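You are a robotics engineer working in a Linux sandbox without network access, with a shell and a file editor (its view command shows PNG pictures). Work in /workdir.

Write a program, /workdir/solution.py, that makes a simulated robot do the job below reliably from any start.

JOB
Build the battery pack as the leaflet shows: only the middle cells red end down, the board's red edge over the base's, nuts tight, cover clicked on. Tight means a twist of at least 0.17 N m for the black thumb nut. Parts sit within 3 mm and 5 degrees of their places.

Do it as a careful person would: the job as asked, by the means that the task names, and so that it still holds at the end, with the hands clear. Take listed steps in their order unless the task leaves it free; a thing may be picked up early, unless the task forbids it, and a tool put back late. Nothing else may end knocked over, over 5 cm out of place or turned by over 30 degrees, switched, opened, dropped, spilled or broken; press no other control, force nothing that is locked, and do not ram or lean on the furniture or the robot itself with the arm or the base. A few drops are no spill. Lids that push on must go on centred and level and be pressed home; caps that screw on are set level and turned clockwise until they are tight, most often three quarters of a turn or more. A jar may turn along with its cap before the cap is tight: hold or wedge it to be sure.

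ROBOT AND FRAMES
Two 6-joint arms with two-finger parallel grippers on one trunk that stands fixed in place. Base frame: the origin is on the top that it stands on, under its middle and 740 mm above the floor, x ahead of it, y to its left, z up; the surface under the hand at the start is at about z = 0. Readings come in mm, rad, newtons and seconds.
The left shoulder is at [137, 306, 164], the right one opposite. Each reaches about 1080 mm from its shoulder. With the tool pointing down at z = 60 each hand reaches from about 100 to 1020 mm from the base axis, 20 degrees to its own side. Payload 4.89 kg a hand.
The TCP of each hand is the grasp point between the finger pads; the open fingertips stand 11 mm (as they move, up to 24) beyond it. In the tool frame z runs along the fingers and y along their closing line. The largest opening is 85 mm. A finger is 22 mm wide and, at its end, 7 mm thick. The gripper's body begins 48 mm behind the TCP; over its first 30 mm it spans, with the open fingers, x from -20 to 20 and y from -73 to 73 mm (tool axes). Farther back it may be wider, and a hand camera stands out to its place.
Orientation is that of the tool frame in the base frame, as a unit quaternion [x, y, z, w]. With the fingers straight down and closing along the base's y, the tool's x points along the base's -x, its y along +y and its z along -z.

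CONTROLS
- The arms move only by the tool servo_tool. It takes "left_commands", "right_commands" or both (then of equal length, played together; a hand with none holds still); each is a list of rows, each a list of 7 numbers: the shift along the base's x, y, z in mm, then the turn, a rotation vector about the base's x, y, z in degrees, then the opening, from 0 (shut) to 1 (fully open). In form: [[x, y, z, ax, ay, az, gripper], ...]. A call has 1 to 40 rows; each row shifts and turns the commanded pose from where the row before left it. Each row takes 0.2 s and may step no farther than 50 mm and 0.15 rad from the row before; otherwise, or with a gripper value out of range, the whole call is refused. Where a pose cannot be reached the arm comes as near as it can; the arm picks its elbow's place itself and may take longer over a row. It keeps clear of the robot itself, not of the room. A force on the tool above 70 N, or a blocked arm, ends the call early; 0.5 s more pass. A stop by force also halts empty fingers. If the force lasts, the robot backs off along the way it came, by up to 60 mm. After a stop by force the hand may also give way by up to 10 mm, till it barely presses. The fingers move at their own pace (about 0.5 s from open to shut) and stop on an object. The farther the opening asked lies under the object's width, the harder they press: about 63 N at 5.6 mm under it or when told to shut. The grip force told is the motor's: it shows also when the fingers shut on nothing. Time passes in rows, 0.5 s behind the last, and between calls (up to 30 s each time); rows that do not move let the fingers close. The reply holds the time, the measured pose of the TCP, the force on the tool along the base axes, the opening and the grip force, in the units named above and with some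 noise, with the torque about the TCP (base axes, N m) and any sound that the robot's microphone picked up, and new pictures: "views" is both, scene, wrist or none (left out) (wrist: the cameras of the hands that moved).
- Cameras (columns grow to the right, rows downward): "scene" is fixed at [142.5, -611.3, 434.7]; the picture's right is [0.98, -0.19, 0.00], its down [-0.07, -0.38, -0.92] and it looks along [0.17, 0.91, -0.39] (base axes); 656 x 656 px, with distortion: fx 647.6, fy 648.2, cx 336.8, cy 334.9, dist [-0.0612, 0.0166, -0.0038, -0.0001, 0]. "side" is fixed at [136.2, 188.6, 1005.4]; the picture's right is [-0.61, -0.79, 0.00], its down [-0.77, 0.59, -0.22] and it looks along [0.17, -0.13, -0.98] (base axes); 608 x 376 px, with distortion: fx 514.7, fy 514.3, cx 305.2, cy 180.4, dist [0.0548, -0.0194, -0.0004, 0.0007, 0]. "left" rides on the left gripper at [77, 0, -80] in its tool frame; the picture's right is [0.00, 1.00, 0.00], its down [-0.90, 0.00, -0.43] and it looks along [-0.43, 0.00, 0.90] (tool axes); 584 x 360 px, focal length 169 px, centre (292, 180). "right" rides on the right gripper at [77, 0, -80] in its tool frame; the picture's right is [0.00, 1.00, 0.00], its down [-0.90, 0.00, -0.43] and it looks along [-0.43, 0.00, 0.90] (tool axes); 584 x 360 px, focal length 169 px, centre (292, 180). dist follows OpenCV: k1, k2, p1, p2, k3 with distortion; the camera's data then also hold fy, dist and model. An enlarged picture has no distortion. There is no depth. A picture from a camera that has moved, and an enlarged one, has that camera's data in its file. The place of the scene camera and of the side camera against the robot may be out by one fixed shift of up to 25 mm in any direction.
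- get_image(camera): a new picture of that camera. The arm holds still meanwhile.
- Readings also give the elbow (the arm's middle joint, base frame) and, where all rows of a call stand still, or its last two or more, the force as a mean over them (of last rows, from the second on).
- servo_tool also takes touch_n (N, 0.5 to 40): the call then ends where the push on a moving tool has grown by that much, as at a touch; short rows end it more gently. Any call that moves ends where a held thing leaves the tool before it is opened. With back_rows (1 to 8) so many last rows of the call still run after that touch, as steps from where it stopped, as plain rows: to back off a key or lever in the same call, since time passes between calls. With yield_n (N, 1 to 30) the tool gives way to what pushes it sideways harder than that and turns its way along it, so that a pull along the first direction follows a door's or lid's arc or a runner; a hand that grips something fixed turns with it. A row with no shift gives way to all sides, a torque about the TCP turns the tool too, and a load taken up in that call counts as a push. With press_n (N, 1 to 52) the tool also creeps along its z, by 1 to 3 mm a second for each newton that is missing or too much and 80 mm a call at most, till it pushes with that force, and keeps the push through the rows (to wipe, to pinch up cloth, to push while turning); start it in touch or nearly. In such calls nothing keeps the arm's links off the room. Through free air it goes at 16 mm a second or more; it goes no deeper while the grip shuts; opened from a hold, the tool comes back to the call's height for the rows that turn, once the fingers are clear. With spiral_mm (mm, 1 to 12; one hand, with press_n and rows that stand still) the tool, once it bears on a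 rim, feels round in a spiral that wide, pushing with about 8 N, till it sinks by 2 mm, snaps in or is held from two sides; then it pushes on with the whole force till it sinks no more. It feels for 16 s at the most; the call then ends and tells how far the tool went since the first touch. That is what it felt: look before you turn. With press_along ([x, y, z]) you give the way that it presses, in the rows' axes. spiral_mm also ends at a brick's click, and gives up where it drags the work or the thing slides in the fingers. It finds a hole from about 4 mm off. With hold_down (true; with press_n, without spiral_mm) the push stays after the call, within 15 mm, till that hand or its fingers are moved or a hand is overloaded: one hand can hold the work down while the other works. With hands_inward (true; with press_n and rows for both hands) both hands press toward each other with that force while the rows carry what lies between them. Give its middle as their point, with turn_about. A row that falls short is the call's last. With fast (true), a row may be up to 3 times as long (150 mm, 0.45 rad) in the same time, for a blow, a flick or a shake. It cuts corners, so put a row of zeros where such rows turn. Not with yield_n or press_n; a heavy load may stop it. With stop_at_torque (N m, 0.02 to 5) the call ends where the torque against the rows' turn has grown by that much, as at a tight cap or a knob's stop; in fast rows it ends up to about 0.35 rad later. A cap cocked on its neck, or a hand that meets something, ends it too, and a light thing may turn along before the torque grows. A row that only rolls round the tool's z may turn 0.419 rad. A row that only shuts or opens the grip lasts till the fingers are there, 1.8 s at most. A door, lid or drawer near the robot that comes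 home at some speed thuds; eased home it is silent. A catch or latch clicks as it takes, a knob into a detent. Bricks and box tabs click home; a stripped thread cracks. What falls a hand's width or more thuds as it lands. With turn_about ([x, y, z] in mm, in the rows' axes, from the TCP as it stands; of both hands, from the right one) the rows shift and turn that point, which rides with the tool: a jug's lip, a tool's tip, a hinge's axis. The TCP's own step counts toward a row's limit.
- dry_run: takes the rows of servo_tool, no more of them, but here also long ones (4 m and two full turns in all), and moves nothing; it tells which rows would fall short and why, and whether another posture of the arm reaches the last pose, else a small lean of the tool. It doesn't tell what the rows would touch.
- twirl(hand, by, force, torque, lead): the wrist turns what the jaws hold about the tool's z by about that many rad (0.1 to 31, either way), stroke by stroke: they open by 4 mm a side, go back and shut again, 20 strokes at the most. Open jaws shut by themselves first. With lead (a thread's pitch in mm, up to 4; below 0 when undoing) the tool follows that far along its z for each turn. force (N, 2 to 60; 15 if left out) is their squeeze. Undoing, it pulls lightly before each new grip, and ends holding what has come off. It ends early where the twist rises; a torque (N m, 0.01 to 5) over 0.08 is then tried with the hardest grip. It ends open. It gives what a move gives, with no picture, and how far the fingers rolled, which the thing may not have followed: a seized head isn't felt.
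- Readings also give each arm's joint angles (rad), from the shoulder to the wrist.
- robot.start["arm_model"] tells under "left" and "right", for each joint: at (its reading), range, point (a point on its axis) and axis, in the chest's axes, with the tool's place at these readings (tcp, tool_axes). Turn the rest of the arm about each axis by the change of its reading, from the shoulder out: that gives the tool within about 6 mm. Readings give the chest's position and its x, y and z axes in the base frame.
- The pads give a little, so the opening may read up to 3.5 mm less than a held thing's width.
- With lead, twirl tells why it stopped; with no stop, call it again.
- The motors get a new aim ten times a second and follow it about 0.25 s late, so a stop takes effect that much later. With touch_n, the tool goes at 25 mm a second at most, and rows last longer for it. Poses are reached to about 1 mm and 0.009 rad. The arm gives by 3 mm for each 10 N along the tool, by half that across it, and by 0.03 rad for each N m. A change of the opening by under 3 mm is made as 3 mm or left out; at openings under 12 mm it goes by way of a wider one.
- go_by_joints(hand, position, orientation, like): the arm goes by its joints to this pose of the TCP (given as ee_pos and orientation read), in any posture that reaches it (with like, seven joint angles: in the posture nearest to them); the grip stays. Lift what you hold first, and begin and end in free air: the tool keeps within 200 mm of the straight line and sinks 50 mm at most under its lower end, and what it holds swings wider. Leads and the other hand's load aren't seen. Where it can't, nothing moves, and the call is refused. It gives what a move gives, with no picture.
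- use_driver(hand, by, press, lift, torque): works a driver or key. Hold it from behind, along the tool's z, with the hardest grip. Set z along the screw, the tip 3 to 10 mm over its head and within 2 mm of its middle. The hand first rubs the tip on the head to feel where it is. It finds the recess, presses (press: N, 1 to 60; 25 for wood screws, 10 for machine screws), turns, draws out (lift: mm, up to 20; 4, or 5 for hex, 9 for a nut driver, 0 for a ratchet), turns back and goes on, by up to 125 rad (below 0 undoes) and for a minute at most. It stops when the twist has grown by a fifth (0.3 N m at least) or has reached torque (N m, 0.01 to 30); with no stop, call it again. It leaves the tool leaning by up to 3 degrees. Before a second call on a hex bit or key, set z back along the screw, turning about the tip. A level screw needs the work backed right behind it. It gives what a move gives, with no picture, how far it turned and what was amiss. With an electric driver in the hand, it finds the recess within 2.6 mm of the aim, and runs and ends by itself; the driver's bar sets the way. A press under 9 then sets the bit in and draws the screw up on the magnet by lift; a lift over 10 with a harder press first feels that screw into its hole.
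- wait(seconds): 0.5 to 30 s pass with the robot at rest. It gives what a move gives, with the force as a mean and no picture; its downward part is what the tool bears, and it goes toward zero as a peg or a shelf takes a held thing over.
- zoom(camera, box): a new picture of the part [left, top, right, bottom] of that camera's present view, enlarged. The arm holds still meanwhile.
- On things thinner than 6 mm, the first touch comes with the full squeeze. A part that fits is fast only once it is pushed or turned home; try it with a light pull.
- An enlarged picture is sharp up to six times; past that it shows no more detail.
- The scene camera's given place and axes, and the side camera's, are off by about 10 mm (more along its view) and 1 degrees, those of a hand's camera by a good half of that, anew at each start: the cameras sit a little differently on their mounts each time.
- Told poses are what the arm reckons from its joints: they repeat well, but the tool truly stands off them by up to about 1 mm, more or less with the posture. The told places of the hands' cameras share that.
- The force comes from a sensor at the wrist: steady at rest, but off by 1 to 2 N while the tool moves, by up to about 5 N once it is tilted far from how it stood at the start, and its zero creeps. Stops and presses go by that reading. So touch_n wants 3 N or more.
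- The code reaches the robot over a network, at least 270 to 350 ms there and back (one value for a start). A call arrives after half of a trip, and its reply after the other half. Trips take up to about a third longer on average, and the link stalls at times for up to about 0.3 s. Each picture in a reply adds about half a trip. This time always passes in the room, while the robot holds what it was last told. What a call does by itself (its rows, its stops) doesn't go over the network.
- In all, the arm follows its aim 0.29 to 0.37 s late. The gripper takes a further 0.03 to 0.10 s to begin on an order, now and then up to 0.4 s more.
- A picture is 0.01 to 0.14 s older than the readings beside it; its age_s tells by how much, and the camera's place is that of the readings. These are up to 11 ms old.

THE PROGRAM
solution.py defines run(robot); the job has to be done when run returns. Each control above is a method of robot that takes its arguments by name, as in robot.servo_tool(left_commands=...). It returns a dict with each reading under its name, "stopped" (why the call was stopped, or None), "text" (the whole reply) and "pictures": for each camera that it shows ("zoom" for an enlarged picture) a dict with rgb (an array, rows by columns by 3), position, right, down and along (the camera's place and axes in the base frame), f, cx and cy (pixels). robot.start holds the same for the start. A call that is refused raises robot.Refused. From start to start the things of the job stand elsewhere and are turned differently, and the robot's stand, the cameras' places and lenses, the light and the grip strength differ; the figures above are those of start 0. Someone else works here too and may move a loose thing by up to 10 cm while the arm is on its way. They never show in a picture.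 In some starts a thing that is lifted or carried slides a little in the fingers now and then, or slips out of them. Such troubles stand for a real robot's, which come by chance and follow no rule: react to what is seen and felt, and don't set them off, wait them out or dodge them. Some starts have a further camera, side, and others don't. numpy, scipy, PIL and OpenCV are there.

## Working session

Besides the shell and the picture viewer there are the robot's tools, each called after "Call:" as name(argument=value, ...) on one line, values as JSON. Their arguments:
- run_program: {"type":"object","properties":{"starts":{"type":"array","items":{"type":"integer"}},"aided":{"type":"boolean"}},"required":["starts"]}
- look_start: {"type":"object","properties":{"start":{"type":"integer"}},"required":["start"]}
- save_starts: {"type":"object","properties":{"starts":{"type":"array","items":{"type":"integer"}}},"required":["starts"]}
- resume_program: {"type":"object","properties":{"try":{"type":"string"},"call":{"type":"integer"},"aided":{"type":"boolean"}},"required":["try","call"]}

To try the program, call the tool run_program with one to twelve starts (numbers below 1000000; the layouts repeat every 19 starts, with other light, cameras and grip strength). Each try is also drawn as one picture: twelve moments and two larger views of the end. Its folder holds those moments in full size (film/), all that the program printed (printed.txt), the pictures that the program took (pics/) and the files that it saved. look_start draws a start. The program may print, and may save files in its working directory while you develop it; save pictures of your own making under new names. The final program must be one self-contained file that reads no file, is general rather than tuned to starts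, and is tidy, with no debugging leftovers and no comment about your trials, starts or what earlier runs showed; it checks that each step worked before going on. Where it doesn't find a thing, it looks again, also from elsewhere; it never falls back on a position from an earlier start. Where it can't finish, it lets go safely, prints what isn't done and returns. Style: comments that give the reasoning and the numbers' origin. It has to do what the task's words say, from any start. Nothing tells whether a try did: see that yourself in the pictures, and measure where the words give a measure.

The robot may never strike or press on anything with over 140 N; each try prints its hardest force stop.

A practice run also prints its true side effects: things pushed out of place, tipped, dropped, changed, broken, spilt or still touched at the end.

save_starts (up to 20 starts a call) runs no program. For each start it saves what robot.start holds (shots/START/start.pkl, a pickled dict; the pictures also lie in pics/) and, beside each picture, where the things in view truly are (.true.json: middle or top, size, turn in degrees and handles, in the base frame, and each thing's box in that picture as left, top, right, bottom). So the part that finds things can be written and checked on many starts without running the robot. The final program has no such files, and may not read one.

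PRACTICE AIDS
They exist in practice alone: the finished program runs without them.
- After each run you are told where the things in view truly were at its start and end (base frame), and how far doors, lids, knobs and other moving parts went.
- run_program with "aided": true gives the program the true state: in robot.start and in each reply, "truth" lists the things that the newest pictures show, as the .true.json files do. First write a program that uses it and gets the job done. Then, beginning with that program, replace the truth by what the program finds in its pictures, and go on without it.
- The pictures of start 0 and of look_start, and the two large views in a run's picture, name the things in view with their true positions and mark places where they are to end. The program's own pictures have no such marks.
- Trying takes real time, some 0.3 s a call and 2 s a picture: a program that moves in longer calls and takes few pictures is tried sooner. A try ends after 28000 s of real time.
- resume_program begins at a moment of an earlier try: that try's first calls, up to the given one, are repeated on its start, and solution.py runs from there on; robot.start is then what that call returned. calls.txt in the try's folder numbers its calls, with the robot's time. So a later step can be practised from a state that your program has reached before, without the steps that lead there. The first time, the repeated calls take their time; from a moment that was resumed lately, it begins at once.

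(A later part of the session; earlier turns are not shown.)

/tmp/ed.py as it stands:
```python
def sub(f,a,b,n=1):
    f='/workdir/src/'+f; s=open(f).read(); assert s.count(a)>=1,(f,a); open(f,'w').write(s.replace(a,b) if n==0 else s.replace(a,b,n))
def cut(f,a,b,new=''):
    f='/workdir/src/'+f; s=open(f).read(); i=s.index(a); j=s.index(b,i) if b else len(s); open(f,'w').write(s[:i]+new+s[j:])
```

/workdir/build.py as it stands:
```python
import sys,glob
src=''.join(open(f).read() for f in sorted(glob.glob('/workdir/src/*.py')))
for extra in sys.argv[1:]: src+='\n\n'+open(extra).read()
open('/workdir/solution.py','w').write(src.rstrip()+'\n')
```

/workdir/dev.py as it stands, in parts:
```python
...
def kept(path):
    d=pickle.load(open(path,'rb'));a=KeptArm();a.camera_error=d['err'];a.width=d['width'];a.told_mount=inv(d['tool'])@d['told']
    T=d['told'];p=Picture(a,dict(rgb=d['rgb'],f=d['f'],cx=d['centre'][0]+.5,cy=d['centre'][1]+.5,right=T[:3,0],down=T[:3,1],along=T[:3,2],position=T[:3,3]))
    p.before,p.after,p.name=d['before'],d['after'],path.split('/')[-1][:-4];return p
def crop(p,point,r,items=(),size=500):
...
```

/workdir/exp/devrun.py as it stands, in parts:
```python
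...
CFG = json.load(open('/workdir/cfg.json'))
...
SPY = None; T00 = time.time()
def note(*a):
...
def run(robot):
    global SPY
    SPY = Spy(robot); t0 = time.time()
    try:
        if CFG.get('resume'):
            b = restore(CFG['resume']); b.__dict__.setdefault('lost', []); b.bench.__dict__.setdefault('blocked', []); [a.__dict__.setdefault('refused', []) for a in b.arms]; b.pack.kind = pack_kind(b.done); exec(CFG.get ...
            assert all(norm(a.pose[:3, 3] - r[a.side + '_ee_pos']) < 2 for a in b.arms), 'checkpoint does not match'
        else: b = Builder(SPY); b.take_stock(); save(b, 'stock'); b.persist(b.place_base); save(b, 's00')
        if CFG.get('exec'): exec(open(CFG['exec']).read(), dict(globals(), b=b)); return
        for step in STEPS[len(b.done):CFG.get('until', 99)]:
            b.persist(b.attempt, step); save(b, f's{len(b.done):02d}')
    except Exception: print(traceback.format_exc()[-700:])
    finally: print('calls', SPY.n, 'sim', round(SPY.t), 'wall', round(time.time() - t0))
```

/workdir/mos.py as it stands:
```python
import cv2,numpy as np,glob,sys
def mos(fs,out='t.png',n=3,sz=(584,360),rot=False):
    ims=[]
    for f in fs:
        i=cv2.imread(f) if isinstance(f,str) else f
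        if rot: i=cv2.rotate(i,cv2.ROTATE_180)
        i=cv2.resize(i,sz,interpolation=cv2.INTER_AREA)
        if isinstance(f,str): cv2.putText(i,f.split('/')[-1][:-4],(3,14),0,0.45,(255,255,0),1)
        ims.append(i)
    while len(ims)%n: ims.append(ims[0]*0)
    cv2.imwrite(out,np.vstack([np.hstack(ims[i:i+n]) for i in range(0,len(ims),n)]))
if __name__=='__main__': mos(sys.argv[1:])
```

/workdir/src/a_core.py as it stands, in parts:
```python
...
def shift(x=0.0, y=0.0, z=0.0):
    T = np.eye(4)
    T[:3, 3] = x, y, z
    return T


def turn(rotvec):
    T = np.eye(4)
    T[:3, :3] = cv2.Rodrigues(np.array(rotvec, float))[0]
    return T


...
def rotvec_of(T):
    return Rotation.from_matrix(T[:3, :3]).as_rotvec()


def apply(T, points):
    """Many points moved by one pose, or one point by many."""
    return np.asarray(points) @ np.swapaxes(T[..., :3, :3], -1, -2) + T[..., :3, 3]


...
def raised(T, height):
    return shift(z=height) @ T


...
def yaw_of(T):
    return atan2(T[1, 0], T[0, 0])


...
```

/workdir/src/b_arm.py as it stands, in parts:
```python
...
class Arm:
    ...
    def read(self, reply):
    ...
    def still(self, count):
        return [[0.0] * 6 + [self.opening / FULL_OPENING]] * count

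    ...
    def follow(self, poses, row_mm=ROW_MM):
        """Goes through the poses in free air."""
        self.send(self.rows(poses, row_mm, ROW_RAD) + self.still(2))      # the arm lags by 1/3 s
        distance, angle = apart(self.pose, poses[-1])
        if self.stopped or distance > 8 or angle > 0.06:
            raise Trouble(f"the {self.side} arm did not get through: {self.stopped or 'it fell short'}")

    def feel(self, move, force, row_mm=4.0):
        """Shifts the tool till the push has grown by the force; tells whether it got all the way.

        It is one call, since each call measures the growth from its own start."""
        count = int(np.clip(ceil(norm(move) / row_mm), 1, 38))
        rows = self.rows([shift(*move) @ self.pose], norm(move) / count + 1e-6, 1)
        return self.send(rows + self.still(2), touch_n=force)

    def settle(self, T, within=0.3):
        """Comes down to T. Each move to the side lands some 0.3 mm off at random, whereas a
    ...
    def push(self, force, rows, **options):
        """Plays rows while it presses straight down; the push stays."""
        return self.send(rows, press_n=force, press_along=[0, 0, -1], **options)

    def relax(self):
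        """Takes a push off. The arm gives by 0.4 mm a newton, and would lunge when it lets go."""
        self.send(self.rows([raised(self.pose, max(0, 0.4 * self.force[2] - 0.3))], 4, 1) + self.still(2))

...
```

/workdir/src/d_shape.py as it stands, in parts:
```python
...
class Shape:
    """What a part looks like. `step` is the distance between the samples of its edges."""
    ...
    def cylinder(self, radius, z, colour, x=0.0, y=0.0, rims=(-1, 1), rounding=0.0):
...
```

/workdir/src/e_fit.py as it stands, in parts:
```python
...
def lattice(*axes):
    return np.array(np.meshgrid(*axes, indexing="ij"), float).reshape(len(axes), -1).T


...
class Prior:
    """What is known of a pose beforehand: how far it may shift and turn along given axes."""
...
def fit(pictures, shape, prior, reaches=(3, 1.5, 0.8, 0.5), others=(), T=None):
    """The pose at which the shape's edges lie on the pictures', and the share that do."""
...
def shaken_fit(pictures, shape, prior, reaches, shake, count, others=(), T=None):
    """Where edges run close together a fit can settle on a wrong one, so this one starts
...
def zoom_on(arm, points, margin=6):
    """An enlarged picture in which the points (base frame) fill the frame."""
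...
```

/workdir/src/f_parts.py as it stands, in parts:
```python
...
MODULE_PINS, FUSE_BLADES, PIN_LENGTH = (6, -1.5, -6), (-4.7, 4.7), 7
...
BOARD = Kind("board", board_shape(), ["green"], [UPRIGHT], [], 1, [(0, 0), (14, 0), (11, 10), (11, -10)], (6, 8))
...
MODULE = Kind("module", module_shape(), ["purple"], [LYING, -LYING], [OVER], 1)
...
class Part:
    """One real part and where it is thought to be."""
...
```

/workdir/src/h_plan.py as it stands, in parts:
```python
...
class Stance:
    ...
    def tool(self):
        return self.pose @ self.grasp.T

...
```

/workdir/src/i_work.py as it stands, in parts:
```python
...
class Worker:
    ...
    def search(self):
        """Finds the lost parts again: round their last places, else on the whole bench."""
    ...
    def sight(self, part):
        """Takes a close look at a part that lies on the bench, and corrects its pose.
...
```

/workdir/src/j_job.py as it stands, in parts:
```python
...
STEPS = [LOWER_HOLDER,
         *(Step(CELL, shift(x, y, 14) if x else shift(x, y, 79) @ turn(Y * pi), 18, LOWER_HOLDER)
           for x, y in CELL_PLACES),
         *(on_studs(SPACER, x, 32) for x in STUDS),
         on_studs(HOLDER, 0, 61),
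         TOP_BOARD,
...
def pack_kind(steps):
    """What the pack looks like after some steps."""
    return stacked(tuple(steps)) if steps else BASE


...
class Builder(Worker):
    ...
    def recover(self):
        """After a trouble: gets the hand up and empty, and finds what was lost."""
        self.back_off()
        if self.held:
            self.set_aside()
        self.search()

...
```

```bash
cd /workdir
sed -n '/^72[1-9] /p;/^89[4-9] /p;/^90[0-3] /p' runs/032_start0/log.txt | grep -v -E "zoom|dry_run" | cut -c1-400; python - <<'E'
from mos import mos
import glob
fs=sorted(glob.glob('runs/032_start0/n07[12]*.jpg'))+sorted(glob.glob('runs/032_start0/n09*onpack*.jpg'))+sorted(glob.glob('runs/032_start0/n090[58]*.jpg'))
print(fs); mos(fs[:6],'/tmp/v.png',2,(640,395))
E
```

```text
723 1295s w81 servo_tool {'right_commands': '8 rows sum [   1.44    0.35 -109.32   -0.35   -0.7     0.02] g17.0'} => right_ee_pos: [248.8, 155.7, 139.1] | right_wrist_force: [-0.5, -4.3, -1.2] | right_moment: [0.35, -0.05, 0.07] | right_grip_width: 25.9
725 1297s w90 servo_tool {'right_commands': '3 rows sum [ 0.08 -0.88 -6.27  0.4  -0.35 -0.1 ] g17.0'} => right_ee_pos: [248.7, 154.7, 133.4] | right_wrist_force: [-0.8, -4.3, -0.2] | right_moment: [0.45, -0.07, 0.12] | right_grip_width: 25.9
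726 1299s w96 servo_tool {'right_commands': '3 rows sum [  0.     0.   -10.57  -0.    -0.    -0.  ] g17.0'} => right_ee_pos: [248.7, 154.7, 123.0] | right_wrist_force: [-0.9, -4.8, -0.5] | right_moment: [0.48, -0.1, 0.09] | right_grip_width: 25.9
727 1302s w104 servo_tool {'right_commands': '20 rows sum [  0.     0.   -14.17   0.    -0.     0.  ] g17.0', 'touch_n': 5} => right_ee_pos: [248.6, 154.6, 120.0] | right_wrist_force: [-0.6, -4.6, -0.7] | right_moment: [0.49, -0.09, 0.08] | right_grip_width: 25.9 | stopped in row 8 (right hand): the force on the tool changed by as much as was asked; the commanded pose now lies on the row's line, a
728 1313s w152 servo_tool {'right_commands': '3 rows sum [0. 0. 0. 0. 0. 0.] g17.0', 'press_n': 15, 'press_along': [0, 0, -1], 'spiral_mm': 3} => right_ee_pos: [245.0, 149.8, 121.4] | right_wrist_force: [5.8, -14.4, 11.6] | right_moment: [0.02, -0.34, 0.22] | right_grip_width: 25.9 | the right tool went since the first touch: [-3.7, -4.8, 1.4]
729 1315s w159 servo_tool {'right_commands': '4 rows sum [ 0.    0.    4.34 -0.    0.   -0.  ] g17.0'} => right_ee_pos: [242.3, 152.5, 121.5] | right_wrist_force: [-0.9, -4.1, -1.1] | right_moment: [0.35, -0.09, 0.1] | right_grip_width: 25.9
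895 1574s w364 servo_tool {'right_commands': '3 rows sum [-0.1  -0.11 -5.79 -0.11  0.17 -0.36] g17.0'} => right_ee_pos: [246.4, 151.5, 133.3] | right_wrist_force: [-0.6, -5.2, -0.3] | right_moment: [0.53, -0.04, 0.09] | right_grip_width: 25.9
896 1576s w369 servo_tool {'right_commands': '3 rows sum [  0.     0.   -10.09  -0.     0.     0.  ] g17.0'} => right_ee_pos: [246.1, 150.6, 123.2] | right_wrist_force: [-1.0, -4.4, -0.8] | right_moment: [0.42, -0.08, 0.13] | right_grip_width: 25.9
897 1578s w376 servo_tool {'right_commands': '20 rows sum [  0.     0.   -13.99  -0.     0.     0.  ] g17.0', 'touch_n': 5} => right_ee_pos: [246.0, 151.0, 120.3] | right_wrist_force: [-1.0, -4.5, -0.6] | right_moment: [0.43, -0.11, 0.17] | right_grip_width: 25.9 | stopped in row 7 (right hand): the force on the tool changed by as much as was asked; the commanded pose now lies on the row's line, a
898 1596s w445 servo_tool {'right_commands': '3 rows sum [0. 0. 0. 0. 0. 0.] g17.0', 'press_n': 15, 'press_along': [0, 0, -1], 'spiral_mm': 3} => right_ee_pos: [246.1, 149.1, 117.5] | right_wrist_force: [3.3, -6.9, 8.4] | right_moment: [0.22, -0.19, 0.18] | right_grip_width: 25.9 | the right tool went since the first touch: [0.0, -2.0, -2.3]
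899 1597s w451 servo_tool {'right_commands': '3 rows sum [ 0.    0.    3.06  0.    0.   -0.  ] g17.0'} => right_ee_pos: [245.5, 149.2, 118.2] | right_wrist_force: [1.8, -5.6, 0.4] | right_moment: [0.36, -0.17, 0.16] | right_grip_width: 25.9
900 1599s w458 servo_tool {'right_commands': '14 rows sum [ 0.    0.   -8.99 -0.   -0.   -0.  ] g17.0', 'touch_n': 5} => right_ee_pos: [245.9, 149.3, 118.0] | right_wrist_force: [1.8, -5.5, 0.7] | right_moment: [0.35, -0.17, 0.15] | right_grip_width: 25.9 | stopped in row 5 (right hand): the force on the tool changed by as much as was asked; the commanded pose now lies on the row's line, as far al
901 1617s w530 servo_tool {'right_commands': '3 rows sum [0. 0. 0. 0. 0. 0.] g17.0', 'press_n': 15, 'press_along': [0, 0, -1], 'spiral_mm': 3} => right_ee_pos: [249.6, 146.4, 116.7] | right_wrist_force: [2.5, -3.2, 5.7] | right_moment: [0.23, -0.15, 0.16] | right_grip_width: 25.9 | the right tool went since the first touch: [3.9, -3.1, -1.3]
902 1618s w536 servo_tool {'right_commands': '3 rows sum [ 0.    0.    1.98 -0.   -0.    0.  ] g17.0'} => right_ee_pos: [249.1, 146.3, 116.8] | right_wrist_force: [2.0, -6.0, 2.1] | right_moment: [0.25, -0.16, 0.13] | right_grip_width: 25.9
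903 1620s w541 servo_tool {'right_commands': '1 rows sum [0. 0. 0. 0. 0. 0.] g36.0'} => right_ee_pos: [249.2, 146.3, 116.7] | right_wrist_force: [-0.6, -5.0, -0.9] | right_moment: [0.36, -0.06, 0.13] | right_grip_width: 36.4
['runs/032_start0/n0712_sight_module.jpg', 'runs/032_start0/n0721_onpack_board.jpg', 'runs/032_start0/n0721_sight_pack.jpg', 'runs/032_start0/n0724_inhand_module.jpg', 'runs/032_start0/n0905_sight_pack.jpg', 'runs/032_start0/n0908_sight_pack.jpg']
```

View /tmp/v.png

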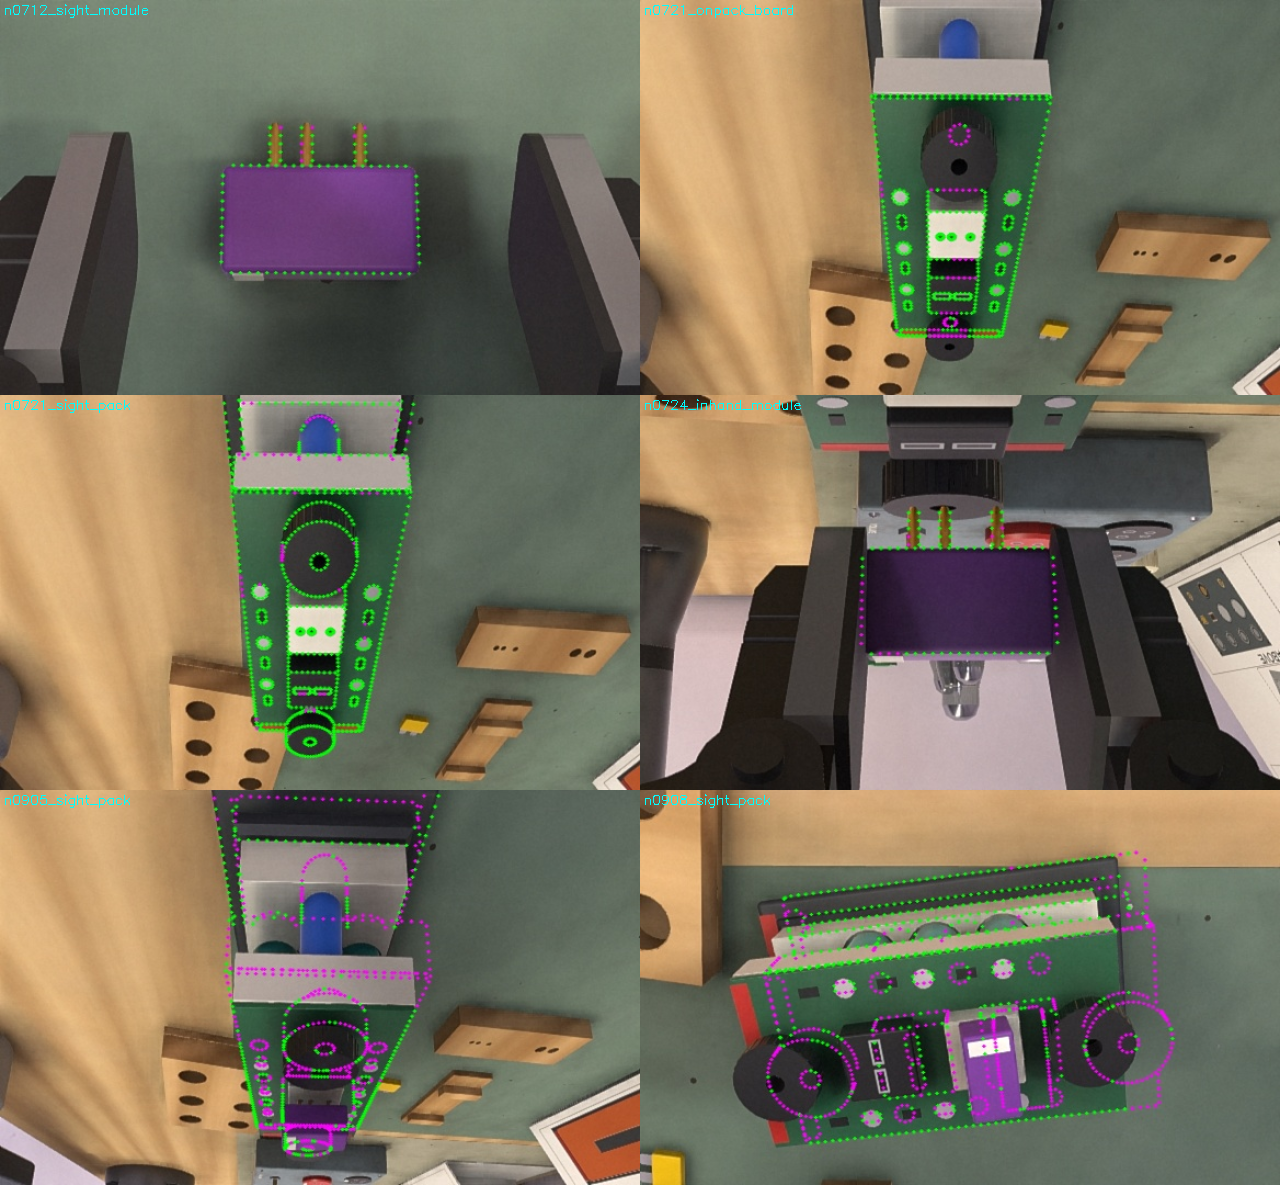

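```bash
cd /workdir && export OMP_NUM_THREADS=1 && cat > /tmp/a.py <<'E'
import dev
from dev import *
P=[kept(f) for f in sorted(glob.glob('runs/032_start0/n09*_sight_pack.pkl'))]
K=pack_kind(STEPS[:13]);T0=shift(255,107,0)@turn(Z*radians(-83))
T,s=fit(P[1:],K.shape,Prior(T0,[5,5,.5],[.3,.3,5]));print(T[:3,3],np.degrees(yaw_of(T)),s)
M0=T@shift(-16,0,98)
M,s=shaken_fit(P[1:],MODULE.shape,Prior(M0,[5,5,5],[15,15,5]),(3,2,1,.5),[1,1,1,.1,.1,.03],20);L=inv(T)@M;print(L[:3,3],np.degrees(rotvec_of(L)),s)
cv2.imwrite('/tmp/v.png',np.vstack([np.hstack([crop(p,M[:3,3],28,[(MODULE.shape,M)],480) for p in P[i:i+2]]) for i in(0,2)]))
E
python - < /tmp/a.py
```

```text
[254.74 107.56   0.54] -82.6316441827543 0.7747005988023952
[-16.75  -0.33  97.78] [ 0.2  -7.1  -0.11] 0.9108527131782945
```

View /tmp/v.png

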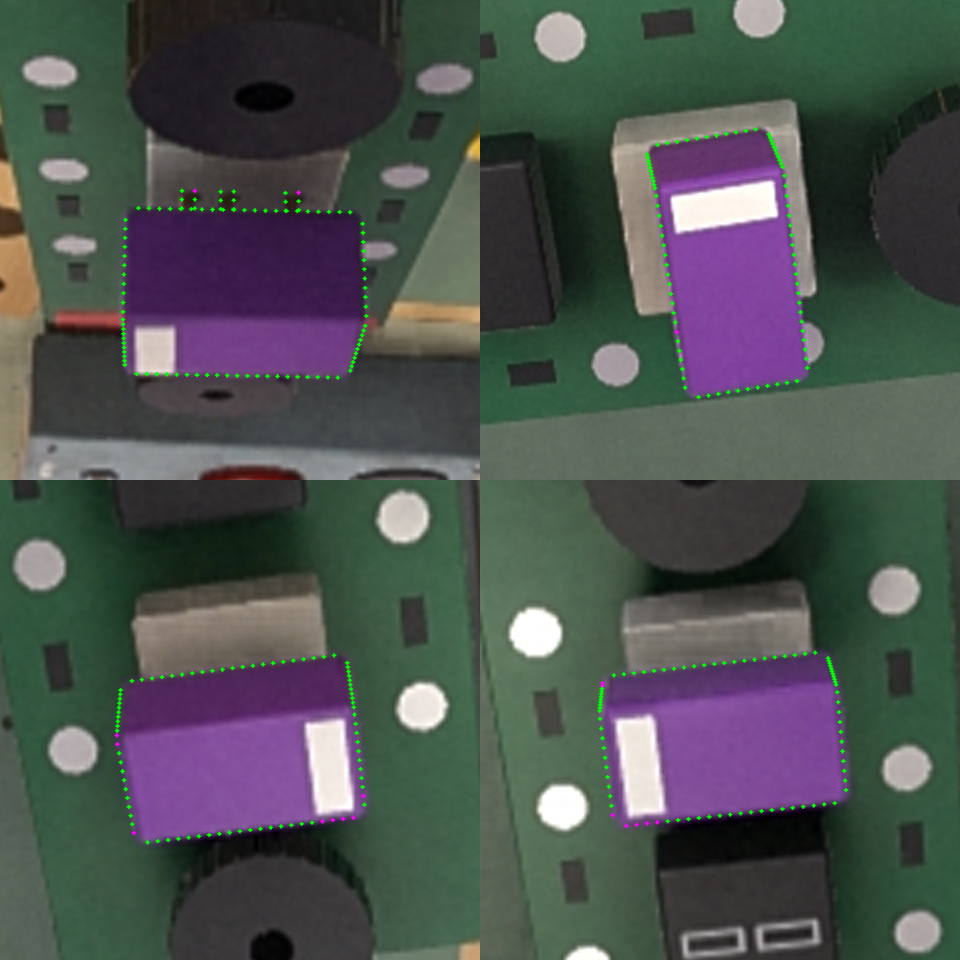

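```bash
cd /workdir && python - <<'E'
s=open('exp/devrun.py').read()
s=s.replace("""            assert all(""","""            if CFG.get('call'): SPY.n = CFG['call'] + 1; [a.read(r) for a in b.arms]
            assert all(""")
open('exp/devrun.py','w').write(s)
E
cat > exp/plug.py <<'E'
arm = b.arm; arm.opening = 17; T0 = arm.pose.copy(); P = b.pack.pose[:3, :3]
def keep(name, pts):
    p = zoom_on(arm, pts, 4)
    pickle.dump(dict(rgb=p.rgb, f=p.f, centre=p.centre, told=p.told, tool=p.tool, err=p.arm.camera_error, width=p.arm.width, before=b.pack.pose, after=arm.pose), open(name + '.pkl', 'wb')); cv2.imwrite(name + '.jpg', p.rgb[..., ::-1])
pts = apply(b.pack.pose, lattice([-27, -5], [-15, 15], [85, 115]))
keep('touch', pts)
for h in (4, 12, 30):
    arm.follow([raised(T0, h)]); keep(f'up{h}', pts if h < 10 else apply(b.pack.pose, lattice([-58, 30], [-29, 29], [80, 112 + h])))
res = []
for dx, dy in [(0, 0), (.6, 0), (1.2, 0), (1.8, 0), (-.6, 0), (-1.2, 0), (-1.8, 0), (0, .6), (0, 1.2), (0, -.6), (0, -1.2), (.8, .8), (-.8, .8), (-.8, -.8), (.8, -.8)]:
    T = shift(*P @ [dx, dy, 0]) @ T0
    arm.follow([raised(arm.pose, 4)]); arm.follow([raised(T, 2)])
    free = arm.feel(-8 * Z, 3, 0.5); d = (arm.pose[:3, 3] - T0[:3, 3]) @ P
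    note('probe', (dx, dy), free, d, np.degrees(rotvec_of(arm.pose @ inv(T0))) @ P); res.append((d[2], arm.pose.copy()))
T = min(res, key=lambda r: r[0])[1]
arm.follow([raised(arm.pose, 4)]); arm.settle(raised(T, 2), 0.2); arm.feel(-8 * Z, 3, 0.5)
note('best', (arm.pose[:3, 3] - T0[:3, 3]) @ P, arm.force); keep('best', pts)
for f in (5, 9, 13, 17, 21, 25):
    arm.push(f, arm.still(5)); note('push', f, (arm.pose[:3, 3] - T0[:3, 3]) @ P, arm.force, arm.text); keep(f'push{f}', pts)
E
cat > cfg.json <<'E'
{"keep":1,"exec":"/workdir/exp/plug.py","resume":"/workdir/runs/029_start0/s13.ckpt","call":727}
E
python build.py exp/devrun.py
```

```text
(no output)
```

Call:
resume_program(try="032_start0", call=727)

```text
start 0: the program ran to its end; ended at 1423 s after 72 calls; force stops 0; side effects: pack module is still touched; picture: runs/033_start0/film.png
truly, at the start (base frame, mm): battery pack base middle [252.0, 118.0, 44.0], turned -84.0 degrees; cell holder middle [342.0, 246.0, 9.0], turned -176.0 degrees; cell holder middle [341.0, 380.0, 9.0], turned 83.0 degrees; teal cell middle [178.0, -38.0, 38.0], turned 82.0 degrees; teal cell middle [184.0, 3.0, 38.0], turned 152.0 degrees; teal cell middle [177.0, -157.0, 32.0], turned -12.0 degrees; teal cell middle [266.0, 12.0, 32.0], turned -156.0 degrees; teal cell middle [217.0, -86.0, 38.0], turned 2.0 degrees; teal cell middle [223.0, -45.0, 38.0], turned 72.0 degrees; blue spacer middle [238.0, 287.0, 15.0], turned 85.0 degrees; blue spacer middle [306.0, -117.0, 15.0], turned 15.0 degrees; green contact board middle [452.0, -39.0, 16.0], turned 176.0 degrees; black thumb nut middle [418.0, 160.0, 8.0], turned 79.0 degrees; black thumb nut middle [478.0, 221.0, 8.0], turned -55.0 degrees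; yellow blade fuse middle [346.0, -25.0, 3.0], turned -99.0 degrees; purple balance module middle [145.0, 109.0, 7.0], turned 10.0 degrees
truly, at the end (base frame, mm): battery pack base middle [251.0, 119.0, 44.0], turned -86.0 degrees; cell holder middle [251.0, 119.0, 23.0], turned 94.0 degrees; cell holder middle [251.0, 119.0, 70.0], turned 93.0 degrees; teal cell middle [267.0, 144.0, 46.0], turned 104.0 degrees; teal cell middle [235.0, 94.0, 46.0], turned -26.0 degrees; teal cell middle [270.0, 96.0, 46.0], turned -172.0 degrees; teal cell middle [234.0, 118.0, 46.0], turned -27.0 degrees; teal cell middle [232.0, 142.0, 46.0], turned 73.0 degrees; blue spacer middle [248.0, 166.0, 46.0], turned 82.0 degrees; blue spacer middle [254.0, 73.0, 46.0], turned 25.0 degrees; green contact board middle [251.0, 119.0, 86.0], turned -86.0 degrees; black thumb nut middle [248.0, 166.0, 89.0], turned -3.0 degrees; black thumb nut middle [254.0, 73.0, 89.0], turned -128.0 degrees; yellow blade fuse middle [346.0, -25.0, 3.0], turned -99.0 degrees; purple balance module middle [250.0, 137.0, 103.0], turned 94.0 degrees; orange pack cover middle [474.0, 338.0, 66.0], turned -93.0 degrees
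calls 799 sim 1422 wall 415
```

```bash
cd /workdir && cut -c1-250 runs/033_start0/notes.txt | head -40; python - <<'E'
from mos import mos
mos([f'runs/033_start0/{n}.jpg' for n in ('touch','up4','up12','up30','best','push25')],'/tmp/v.png',2,(640,395))
E
```

```text
738 1316s w147 probe (0, 0) False [-0.11 -0.1   0.4 ] [ 0. -0.  0.]
741 1321s w167 probe (0.6, 0) False [-0.  -0.   0.4] [ 0. -0.  0.]
744 1327s w186 probe (1.2, 0) False [1.83 0.37 0.11] [0.02 0.07 0.18]
747 1333s w205 probe (1.8, 0) False [ 1.47 -0.5   0.2 ] [0.02 0.07 0.18]
750 1339s w224 probe (-0.6, 0) False [ 0.1  -0.01  0.4 ] [ 0. -0.  0.]
753 1344s w241 probe (-1.2, 0) False [-0.71 -0.06  0.7 ] [ 0. -0.  0.]
756 1350s w261 probe (-1.8, 0) False [-1.52 -0.3  -0.01] [ 0. -0.  0.]
759 1355s w279 probe (0, 0.6) False [0.04 0.69 0.9 ] [ 0. -0.  0.]
762 1361s w298 probe (0, 1.2) False [-0.13  1.11  0.51] [0.02 0.07 0.18]
765 1367s w319 probe (0, -0.6) False [-0.03 -0.4   0.2 ] [ 0. -0.  0.]
768 1373s w340 probe (0, -1.2) False [-0.3  -1.38  0.09] [0.02 0.07 0.18]
771 1378s w358 probe (0.8, 0.8) False [0.97 1.03 0.71] [0.02 0.07 0.18]
774 1384s w377 probe (-0.8, 0.8) False [-0.87  0.46  0.3 ] [0.02 0.07 0.18]
777 1390s w397 probe (-0.8, -0.8) False [-0.26 -0.89  0.39] [0.02 0.07 0.18]
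780 1395s w416 probe (0.8, -0.8) False [ 0.97 -0.47  0.2 ] [0.02 0.07 0.18]
786 1406s w452 best [-1.31 -0.11  0.29] [-1.5 -4.9  0.1]
788 1409s w461 push 5 [-1.41 -0.1   0.19] [-1.4 -6.3  5.3] 
790 1412s w470 push 9 [-1.51 -0.1   0.19] [-2.  -7.   8.2] 
792 1414s w478 push 13 [-1.6   0.01  0.09] [-2.3 -7.2 13.1] 
794 1417s w488 push 17 [-1.8   0.02 -0.01] [-1.9 -8.1 18.4] 
796 1419s w498 push 21 [-2.12 -0.15  0.09] [-1.7 -8.4 21.2] 
798 1422s w508 push 25 [-2.22 -0.25 -0.01] [-1.9 -8.8 24. ] 
```

View /tmp/v.png

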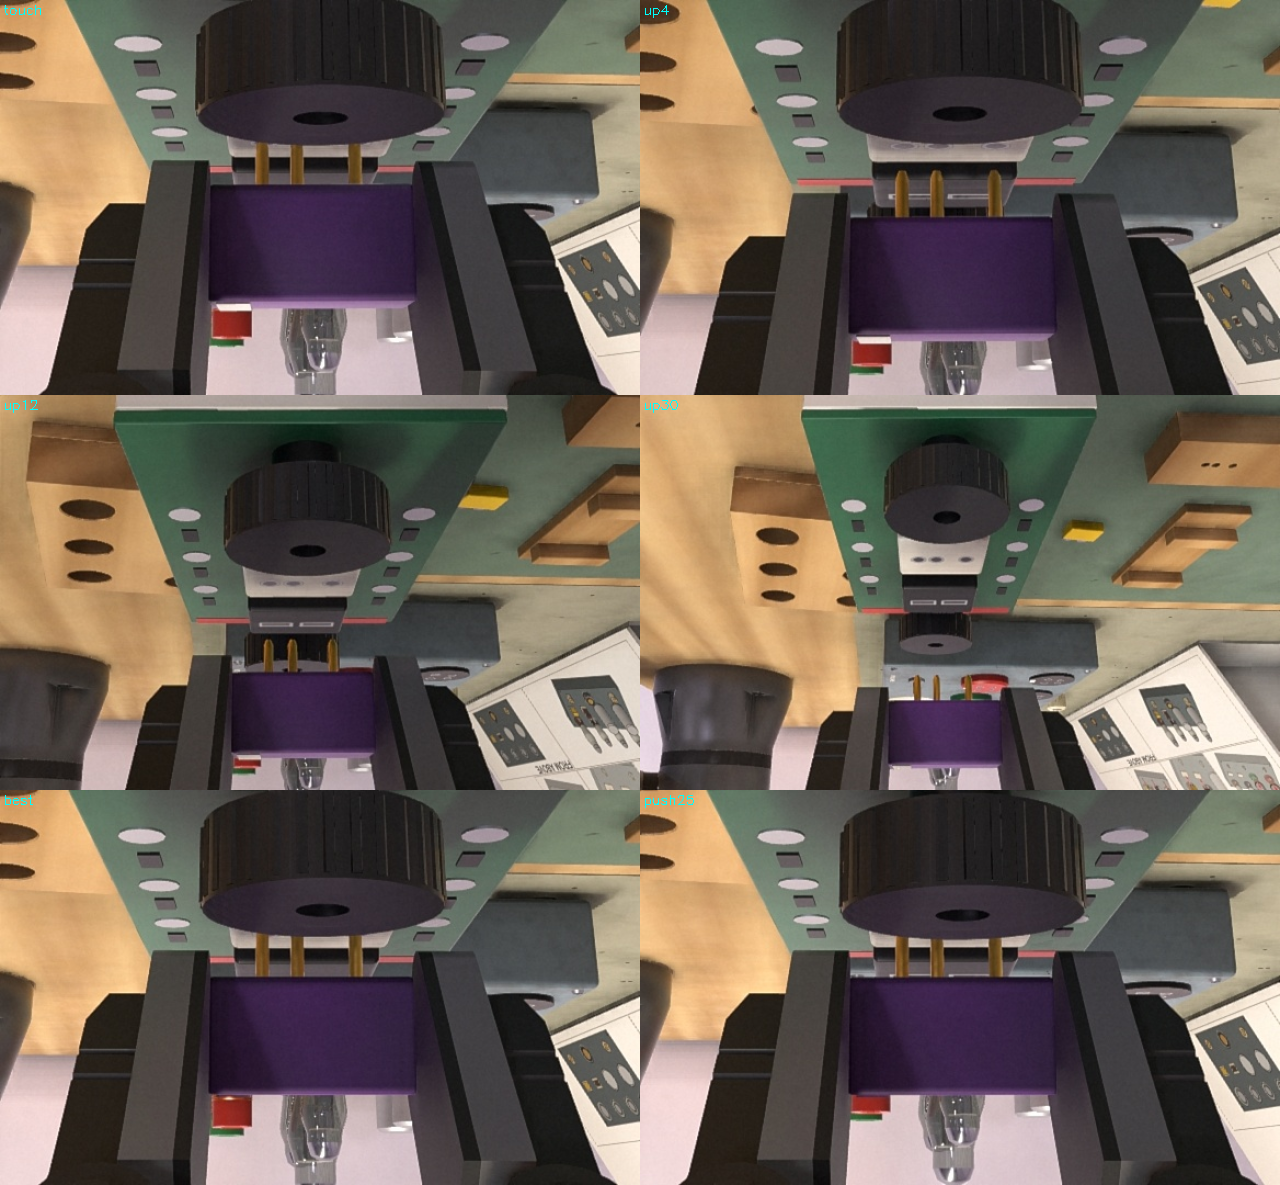

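```bash
cd /workdir && export OMP_NUM_THREADS=1 && cat > /tmp/a.py <<'E'
import dev
from dev import *
P={n:kept(f'runs/033_start0/{n}.pkl') for n in('touch','up4','up12','up30')}
P['hi']=kept('runs/032_start0/n0721_onpack_board.pkl');ih=kept('runs/032_start0/n0724_inhand_module.pkl')
B0=P['hi'].after;H=inv(ih.tool)@ih.after
oth=Part(pack_kind([s for s in STEPS[:13] if s.kind is not BOARD]),B0@shift(z=-79)).solids
def show(n,T,s): L=inv(B0)@T;print(n,L[:3,3],np.degrees(rotvec_of(L)),'%.2f'%s)
for n,p in P.items(): p.fingers+=Part(MODULE,p.tool@H).solids if n!='hi' else []
for n in P: show(n,*fit([P[n]],BOARD.shape,Prior(B0,[3,3,3],[1,1,1]),(1.5,.8,.5,.3),oth))
B,s=fit(list(P.values())[1:],BOARD.shape,Prior(B0,[3,3,3],[1,1,1]),(1.5,.8,.5,.3),oth);show('all',B,s)
pins=Shape(.4)
for y in MODULE_PINS: pins.cylinder(0.75,(-5.5,-.3),None,0,y,rims=())
for n in('up4','up12','up30'):
    p=kept(f'runs/033_start0/{n}.pkl');M=p.tool@H
    for nm,sh,pr in(('body',MODULE.shape,[3,3,3]),('pins',pins,[3,3,.05])):
        T,s=fit([p],sh,Prior(M,pr,[.1,.1,.1]),(.8,.5,.3));L=inv(B0)@T;print(n,nm,L[:3,3],(inv(B0)@M)[:3,3],'%.2f'%s)
p=P['up4'];c=apply(B0,[-16,0,15])
a=crop(p,c,13,[],640);p=P['up30'];b=crop(p,c,13,[(BOARD.shape,B)],640)
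cv2.imwrite('/tmp/v.png',np.hstack([a,b]))
E
python - < /tmp/a.py
```

```text
touch [ 1.34 -0.18  0.14] [0.21 0.04 0.07] 0.69
up4 [1.39 0.14 0.05] [0.15 0.12 0.02] 0.75
up12 [0.58 0.16 0.19] [-0.08 -0.11 -0.  ] 0.64
up30 [ 0.35 -0.    0.2 ] [-0.19 -0.17 -0.02] 0.75
hi [-0.11 -0.01  0.23] [ 0.02  0.04 -0.02] 0.89
all [-0.03  0.03  0.27] [-0.06 -0.17  0.04] 0.73
up4 body [-15.36  -0.16  24.04] [-15.72  -0.05  24.08] 0.78
up4 pins [-16.71  -0.    24.08] [-15.72  -0.05  24.08] 0.94
up12 body [-15.05  -0.21  31.79] [-15.71  -0.12  31.91] 0.71
up12 pins [-16.61  -0.03  31.91] [-15.71  -0.12  31.91] 0.85
up30 body [-15.51  -0.21  50.55] [-15.57  -0.19  50.54] 0.74
up30 pins [-16.44  -0.2   50.54] [-15.57  -0.19  50.54] 0.91
```

View /tmp/v.png

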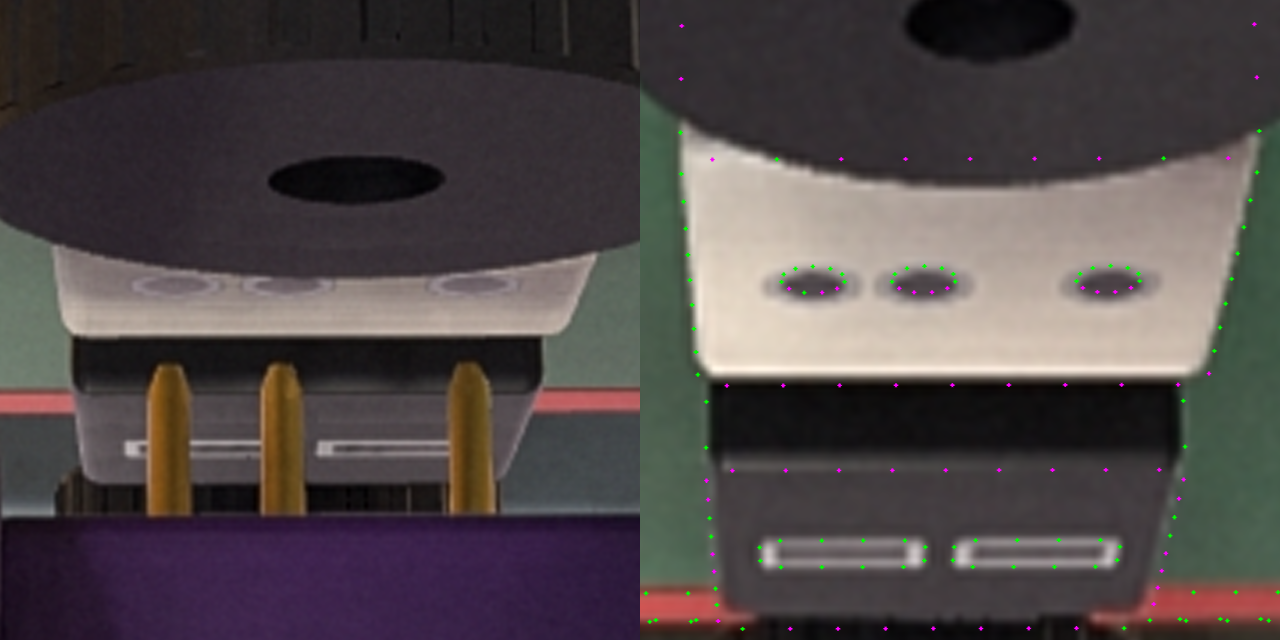

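```bash
cd /workdir && cat > exp/plug.py <<'E'
arm = b.arm; arm.opening = 17; T0 = arm.pose.copy(); P = b.pack.pose[:3, :3]
def keep(name, pts):
    p = zoom_on(arm, pts, 4)
    pickle.dump(dict(rgb=p.rgb, f=p.f, centre=p.centre, told=p.told, tool=p.tool, err=p.arm.camera_error, width=p.arm.width, before=b.pack.pose, after=arm.pose), open(name + '.pkl', 'wb')); cv2.imwrite(name + '.jpg', p.rgb[..., ::-1])
pts = apply(b.pack.pose, lattice([-27, -5], [-15, 15], [85, 115]))
for f in (5, 10, 15, 20, 25, 30):
    arm.push(f, arm.still(5)); note('push', f, (arm.pose[:3, 3] - T0[:3, 3]) @ P, arm.force, arm.text); keep(f'push{f}', pts)
    if arm.pose[2, 3] < T0[2, 3] - 6: break
arm.relax()
if arm.pose[2, 3] > T0[2, 3] - 1.5:
    arm.follow([raised(arm.pose, 3)]); arm.follow([raised(shift(*P @ [-2.5, 0, 0]) @ T0, 2)]); arm.feel(-8 * Z, 3, 0.5)
    for i in range(6):
        step = [*(P @ [0.25, 0, 0]), 0, 0, 0, 0.2]
        arm.push(6, [[float(v) for v in step]] * 4 + arm.still(2)); note('slide', (arm.pose[:3, 3] - T0[:3, 3]) @ P, arm.force, arm.text); keep(f'slide{i}', pts)
    arm.relax()
E
python build.py exp/devrun.py
```

```text
(no output)
```

Call:
resume_program(try="032_start0", call=727)

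```text
start 0: the program ran to its end; ended at 1321 s after 14 calls; force stops 0; side effects: pack module is still touched; picture: runs/034_start0/film.png
truly, at the start (base frame, mm): battery pack base middle [252.0, 118.0, 44.0], turned -84.0 degrees; cell holder middle [342.0, 246.0, 9.0], turned -176.0 degrees; cell holder middle [341.0, 380.0, 9.0], turned 83.0 degrees; teal cell middle [178.0, -38.0, 38.0], turned 82.0 degrees; teal cell middle [184.0, 3.0, 38.0], turned 152.0 degrees; teal cell middle [177.0, -157.0, 32.0], turned -12.0 degrees; teal cell middle [266.0, 12.0, 32.0], turned -156.0 degrees; teal cell middle [217.0, -86.0, 38.0], turned 2.0 degrees; teal cell middle [223.0, -45.0, 38.0], turned 72.0 degrees; blue spacer middle [238.0, 287.0, 15.0], turned 85.0 degrees; blue spacer middle [306.0, -117.0, 15.0], turned 15.0 degrees; green contact board middle [452.0, -39.0, 16.0], turned 176.0 degrees; black thumb nut middle [418.0, 160.0, 8.0], turned 79.0 degrees; black thumb nut middle [478.0, 221.0, 8.0], turned -55.0 degrees; yellow blade fuse middle [346.0, -25.0, 3.0], turned -99.0 degrees; purple balance module middle [145.0, 109.0, 7.0], turned 10.0 degrees
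truly, at the end (base frame, mm): battery pack base middle [251.0, 120.0, 44.0], turned -86.0 degrees; cell holder middle [251.0, 119.0, 23.0], turned 94.0 degrees; cell holder middle [251.0, 119.0, 70.0], turned 93.0 degrees; teal cell middle [267.0, 145.0, 46.0], turned 104.0 degrees; teal cell middle [235.0, 94.0, 46.0], turned -26.0 degrees; teal cell middle [270.0, 96.0, 46.0], turned -172.0 degrees; teal cell middle [234.0, 118.0, 46.0], turned -27.0 degrees; teal cell middle [232.0, 142.0, 46.0], turned 73.0 degrees; blue spacer middle [248.0, 167.0, 46.0], turned 82.0 degrees; blue spacer middle [254.0, 73.0, 46.0], turned 25.0 degrees; green contact board middle [251.0, 119.0, 86.0], turned -86.0 degrees; black thumb nut middle [248.0, 167.0, 89.0], turned -3.0 degrees; black thumb nut middle [254.0, 73.0, 89.0], turned -128.0 degrees; yellow blade fuse middle [346.0, -25.0, 3.0], turned -99.0 degrees; purple balance module middle [250.0, 135.0, 99.0], turned 94.0 degrees; orange pack cover middle [474.0, 338.0, 66.0], turned -93.0 degrees
calls 741 sim 1321 wall 74
```

```bash
cd /workdir && cut -c1-250 runs/034_start0/notes.txt | head -40
```

```text
729 1305s w21 push 5 [-0.1   0.01 -0.5 ] [-1.1 -5.7  5.9] 
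731 1308s w31 push 10 [-0.28  0.23 -1.  ] [-1.1 -6.1 11.3] 
733 1310s w41 push 15 [-0.39  0.13 -1.3 ] [-1.7 -6.9 14. ] 
735 1313s w51 push 20 [-0.37  0.34 -1.7 ] [-1.6 -7.8 19.6] 
737 1315s w61 push 25 [-0.78  0.17 -3.  ] [-2.4 -9.1 24.2] 
739 1318s w71 push 30 [-1.28  0.11 -3.9 ] [-2.6 -9.  28.8] 
```

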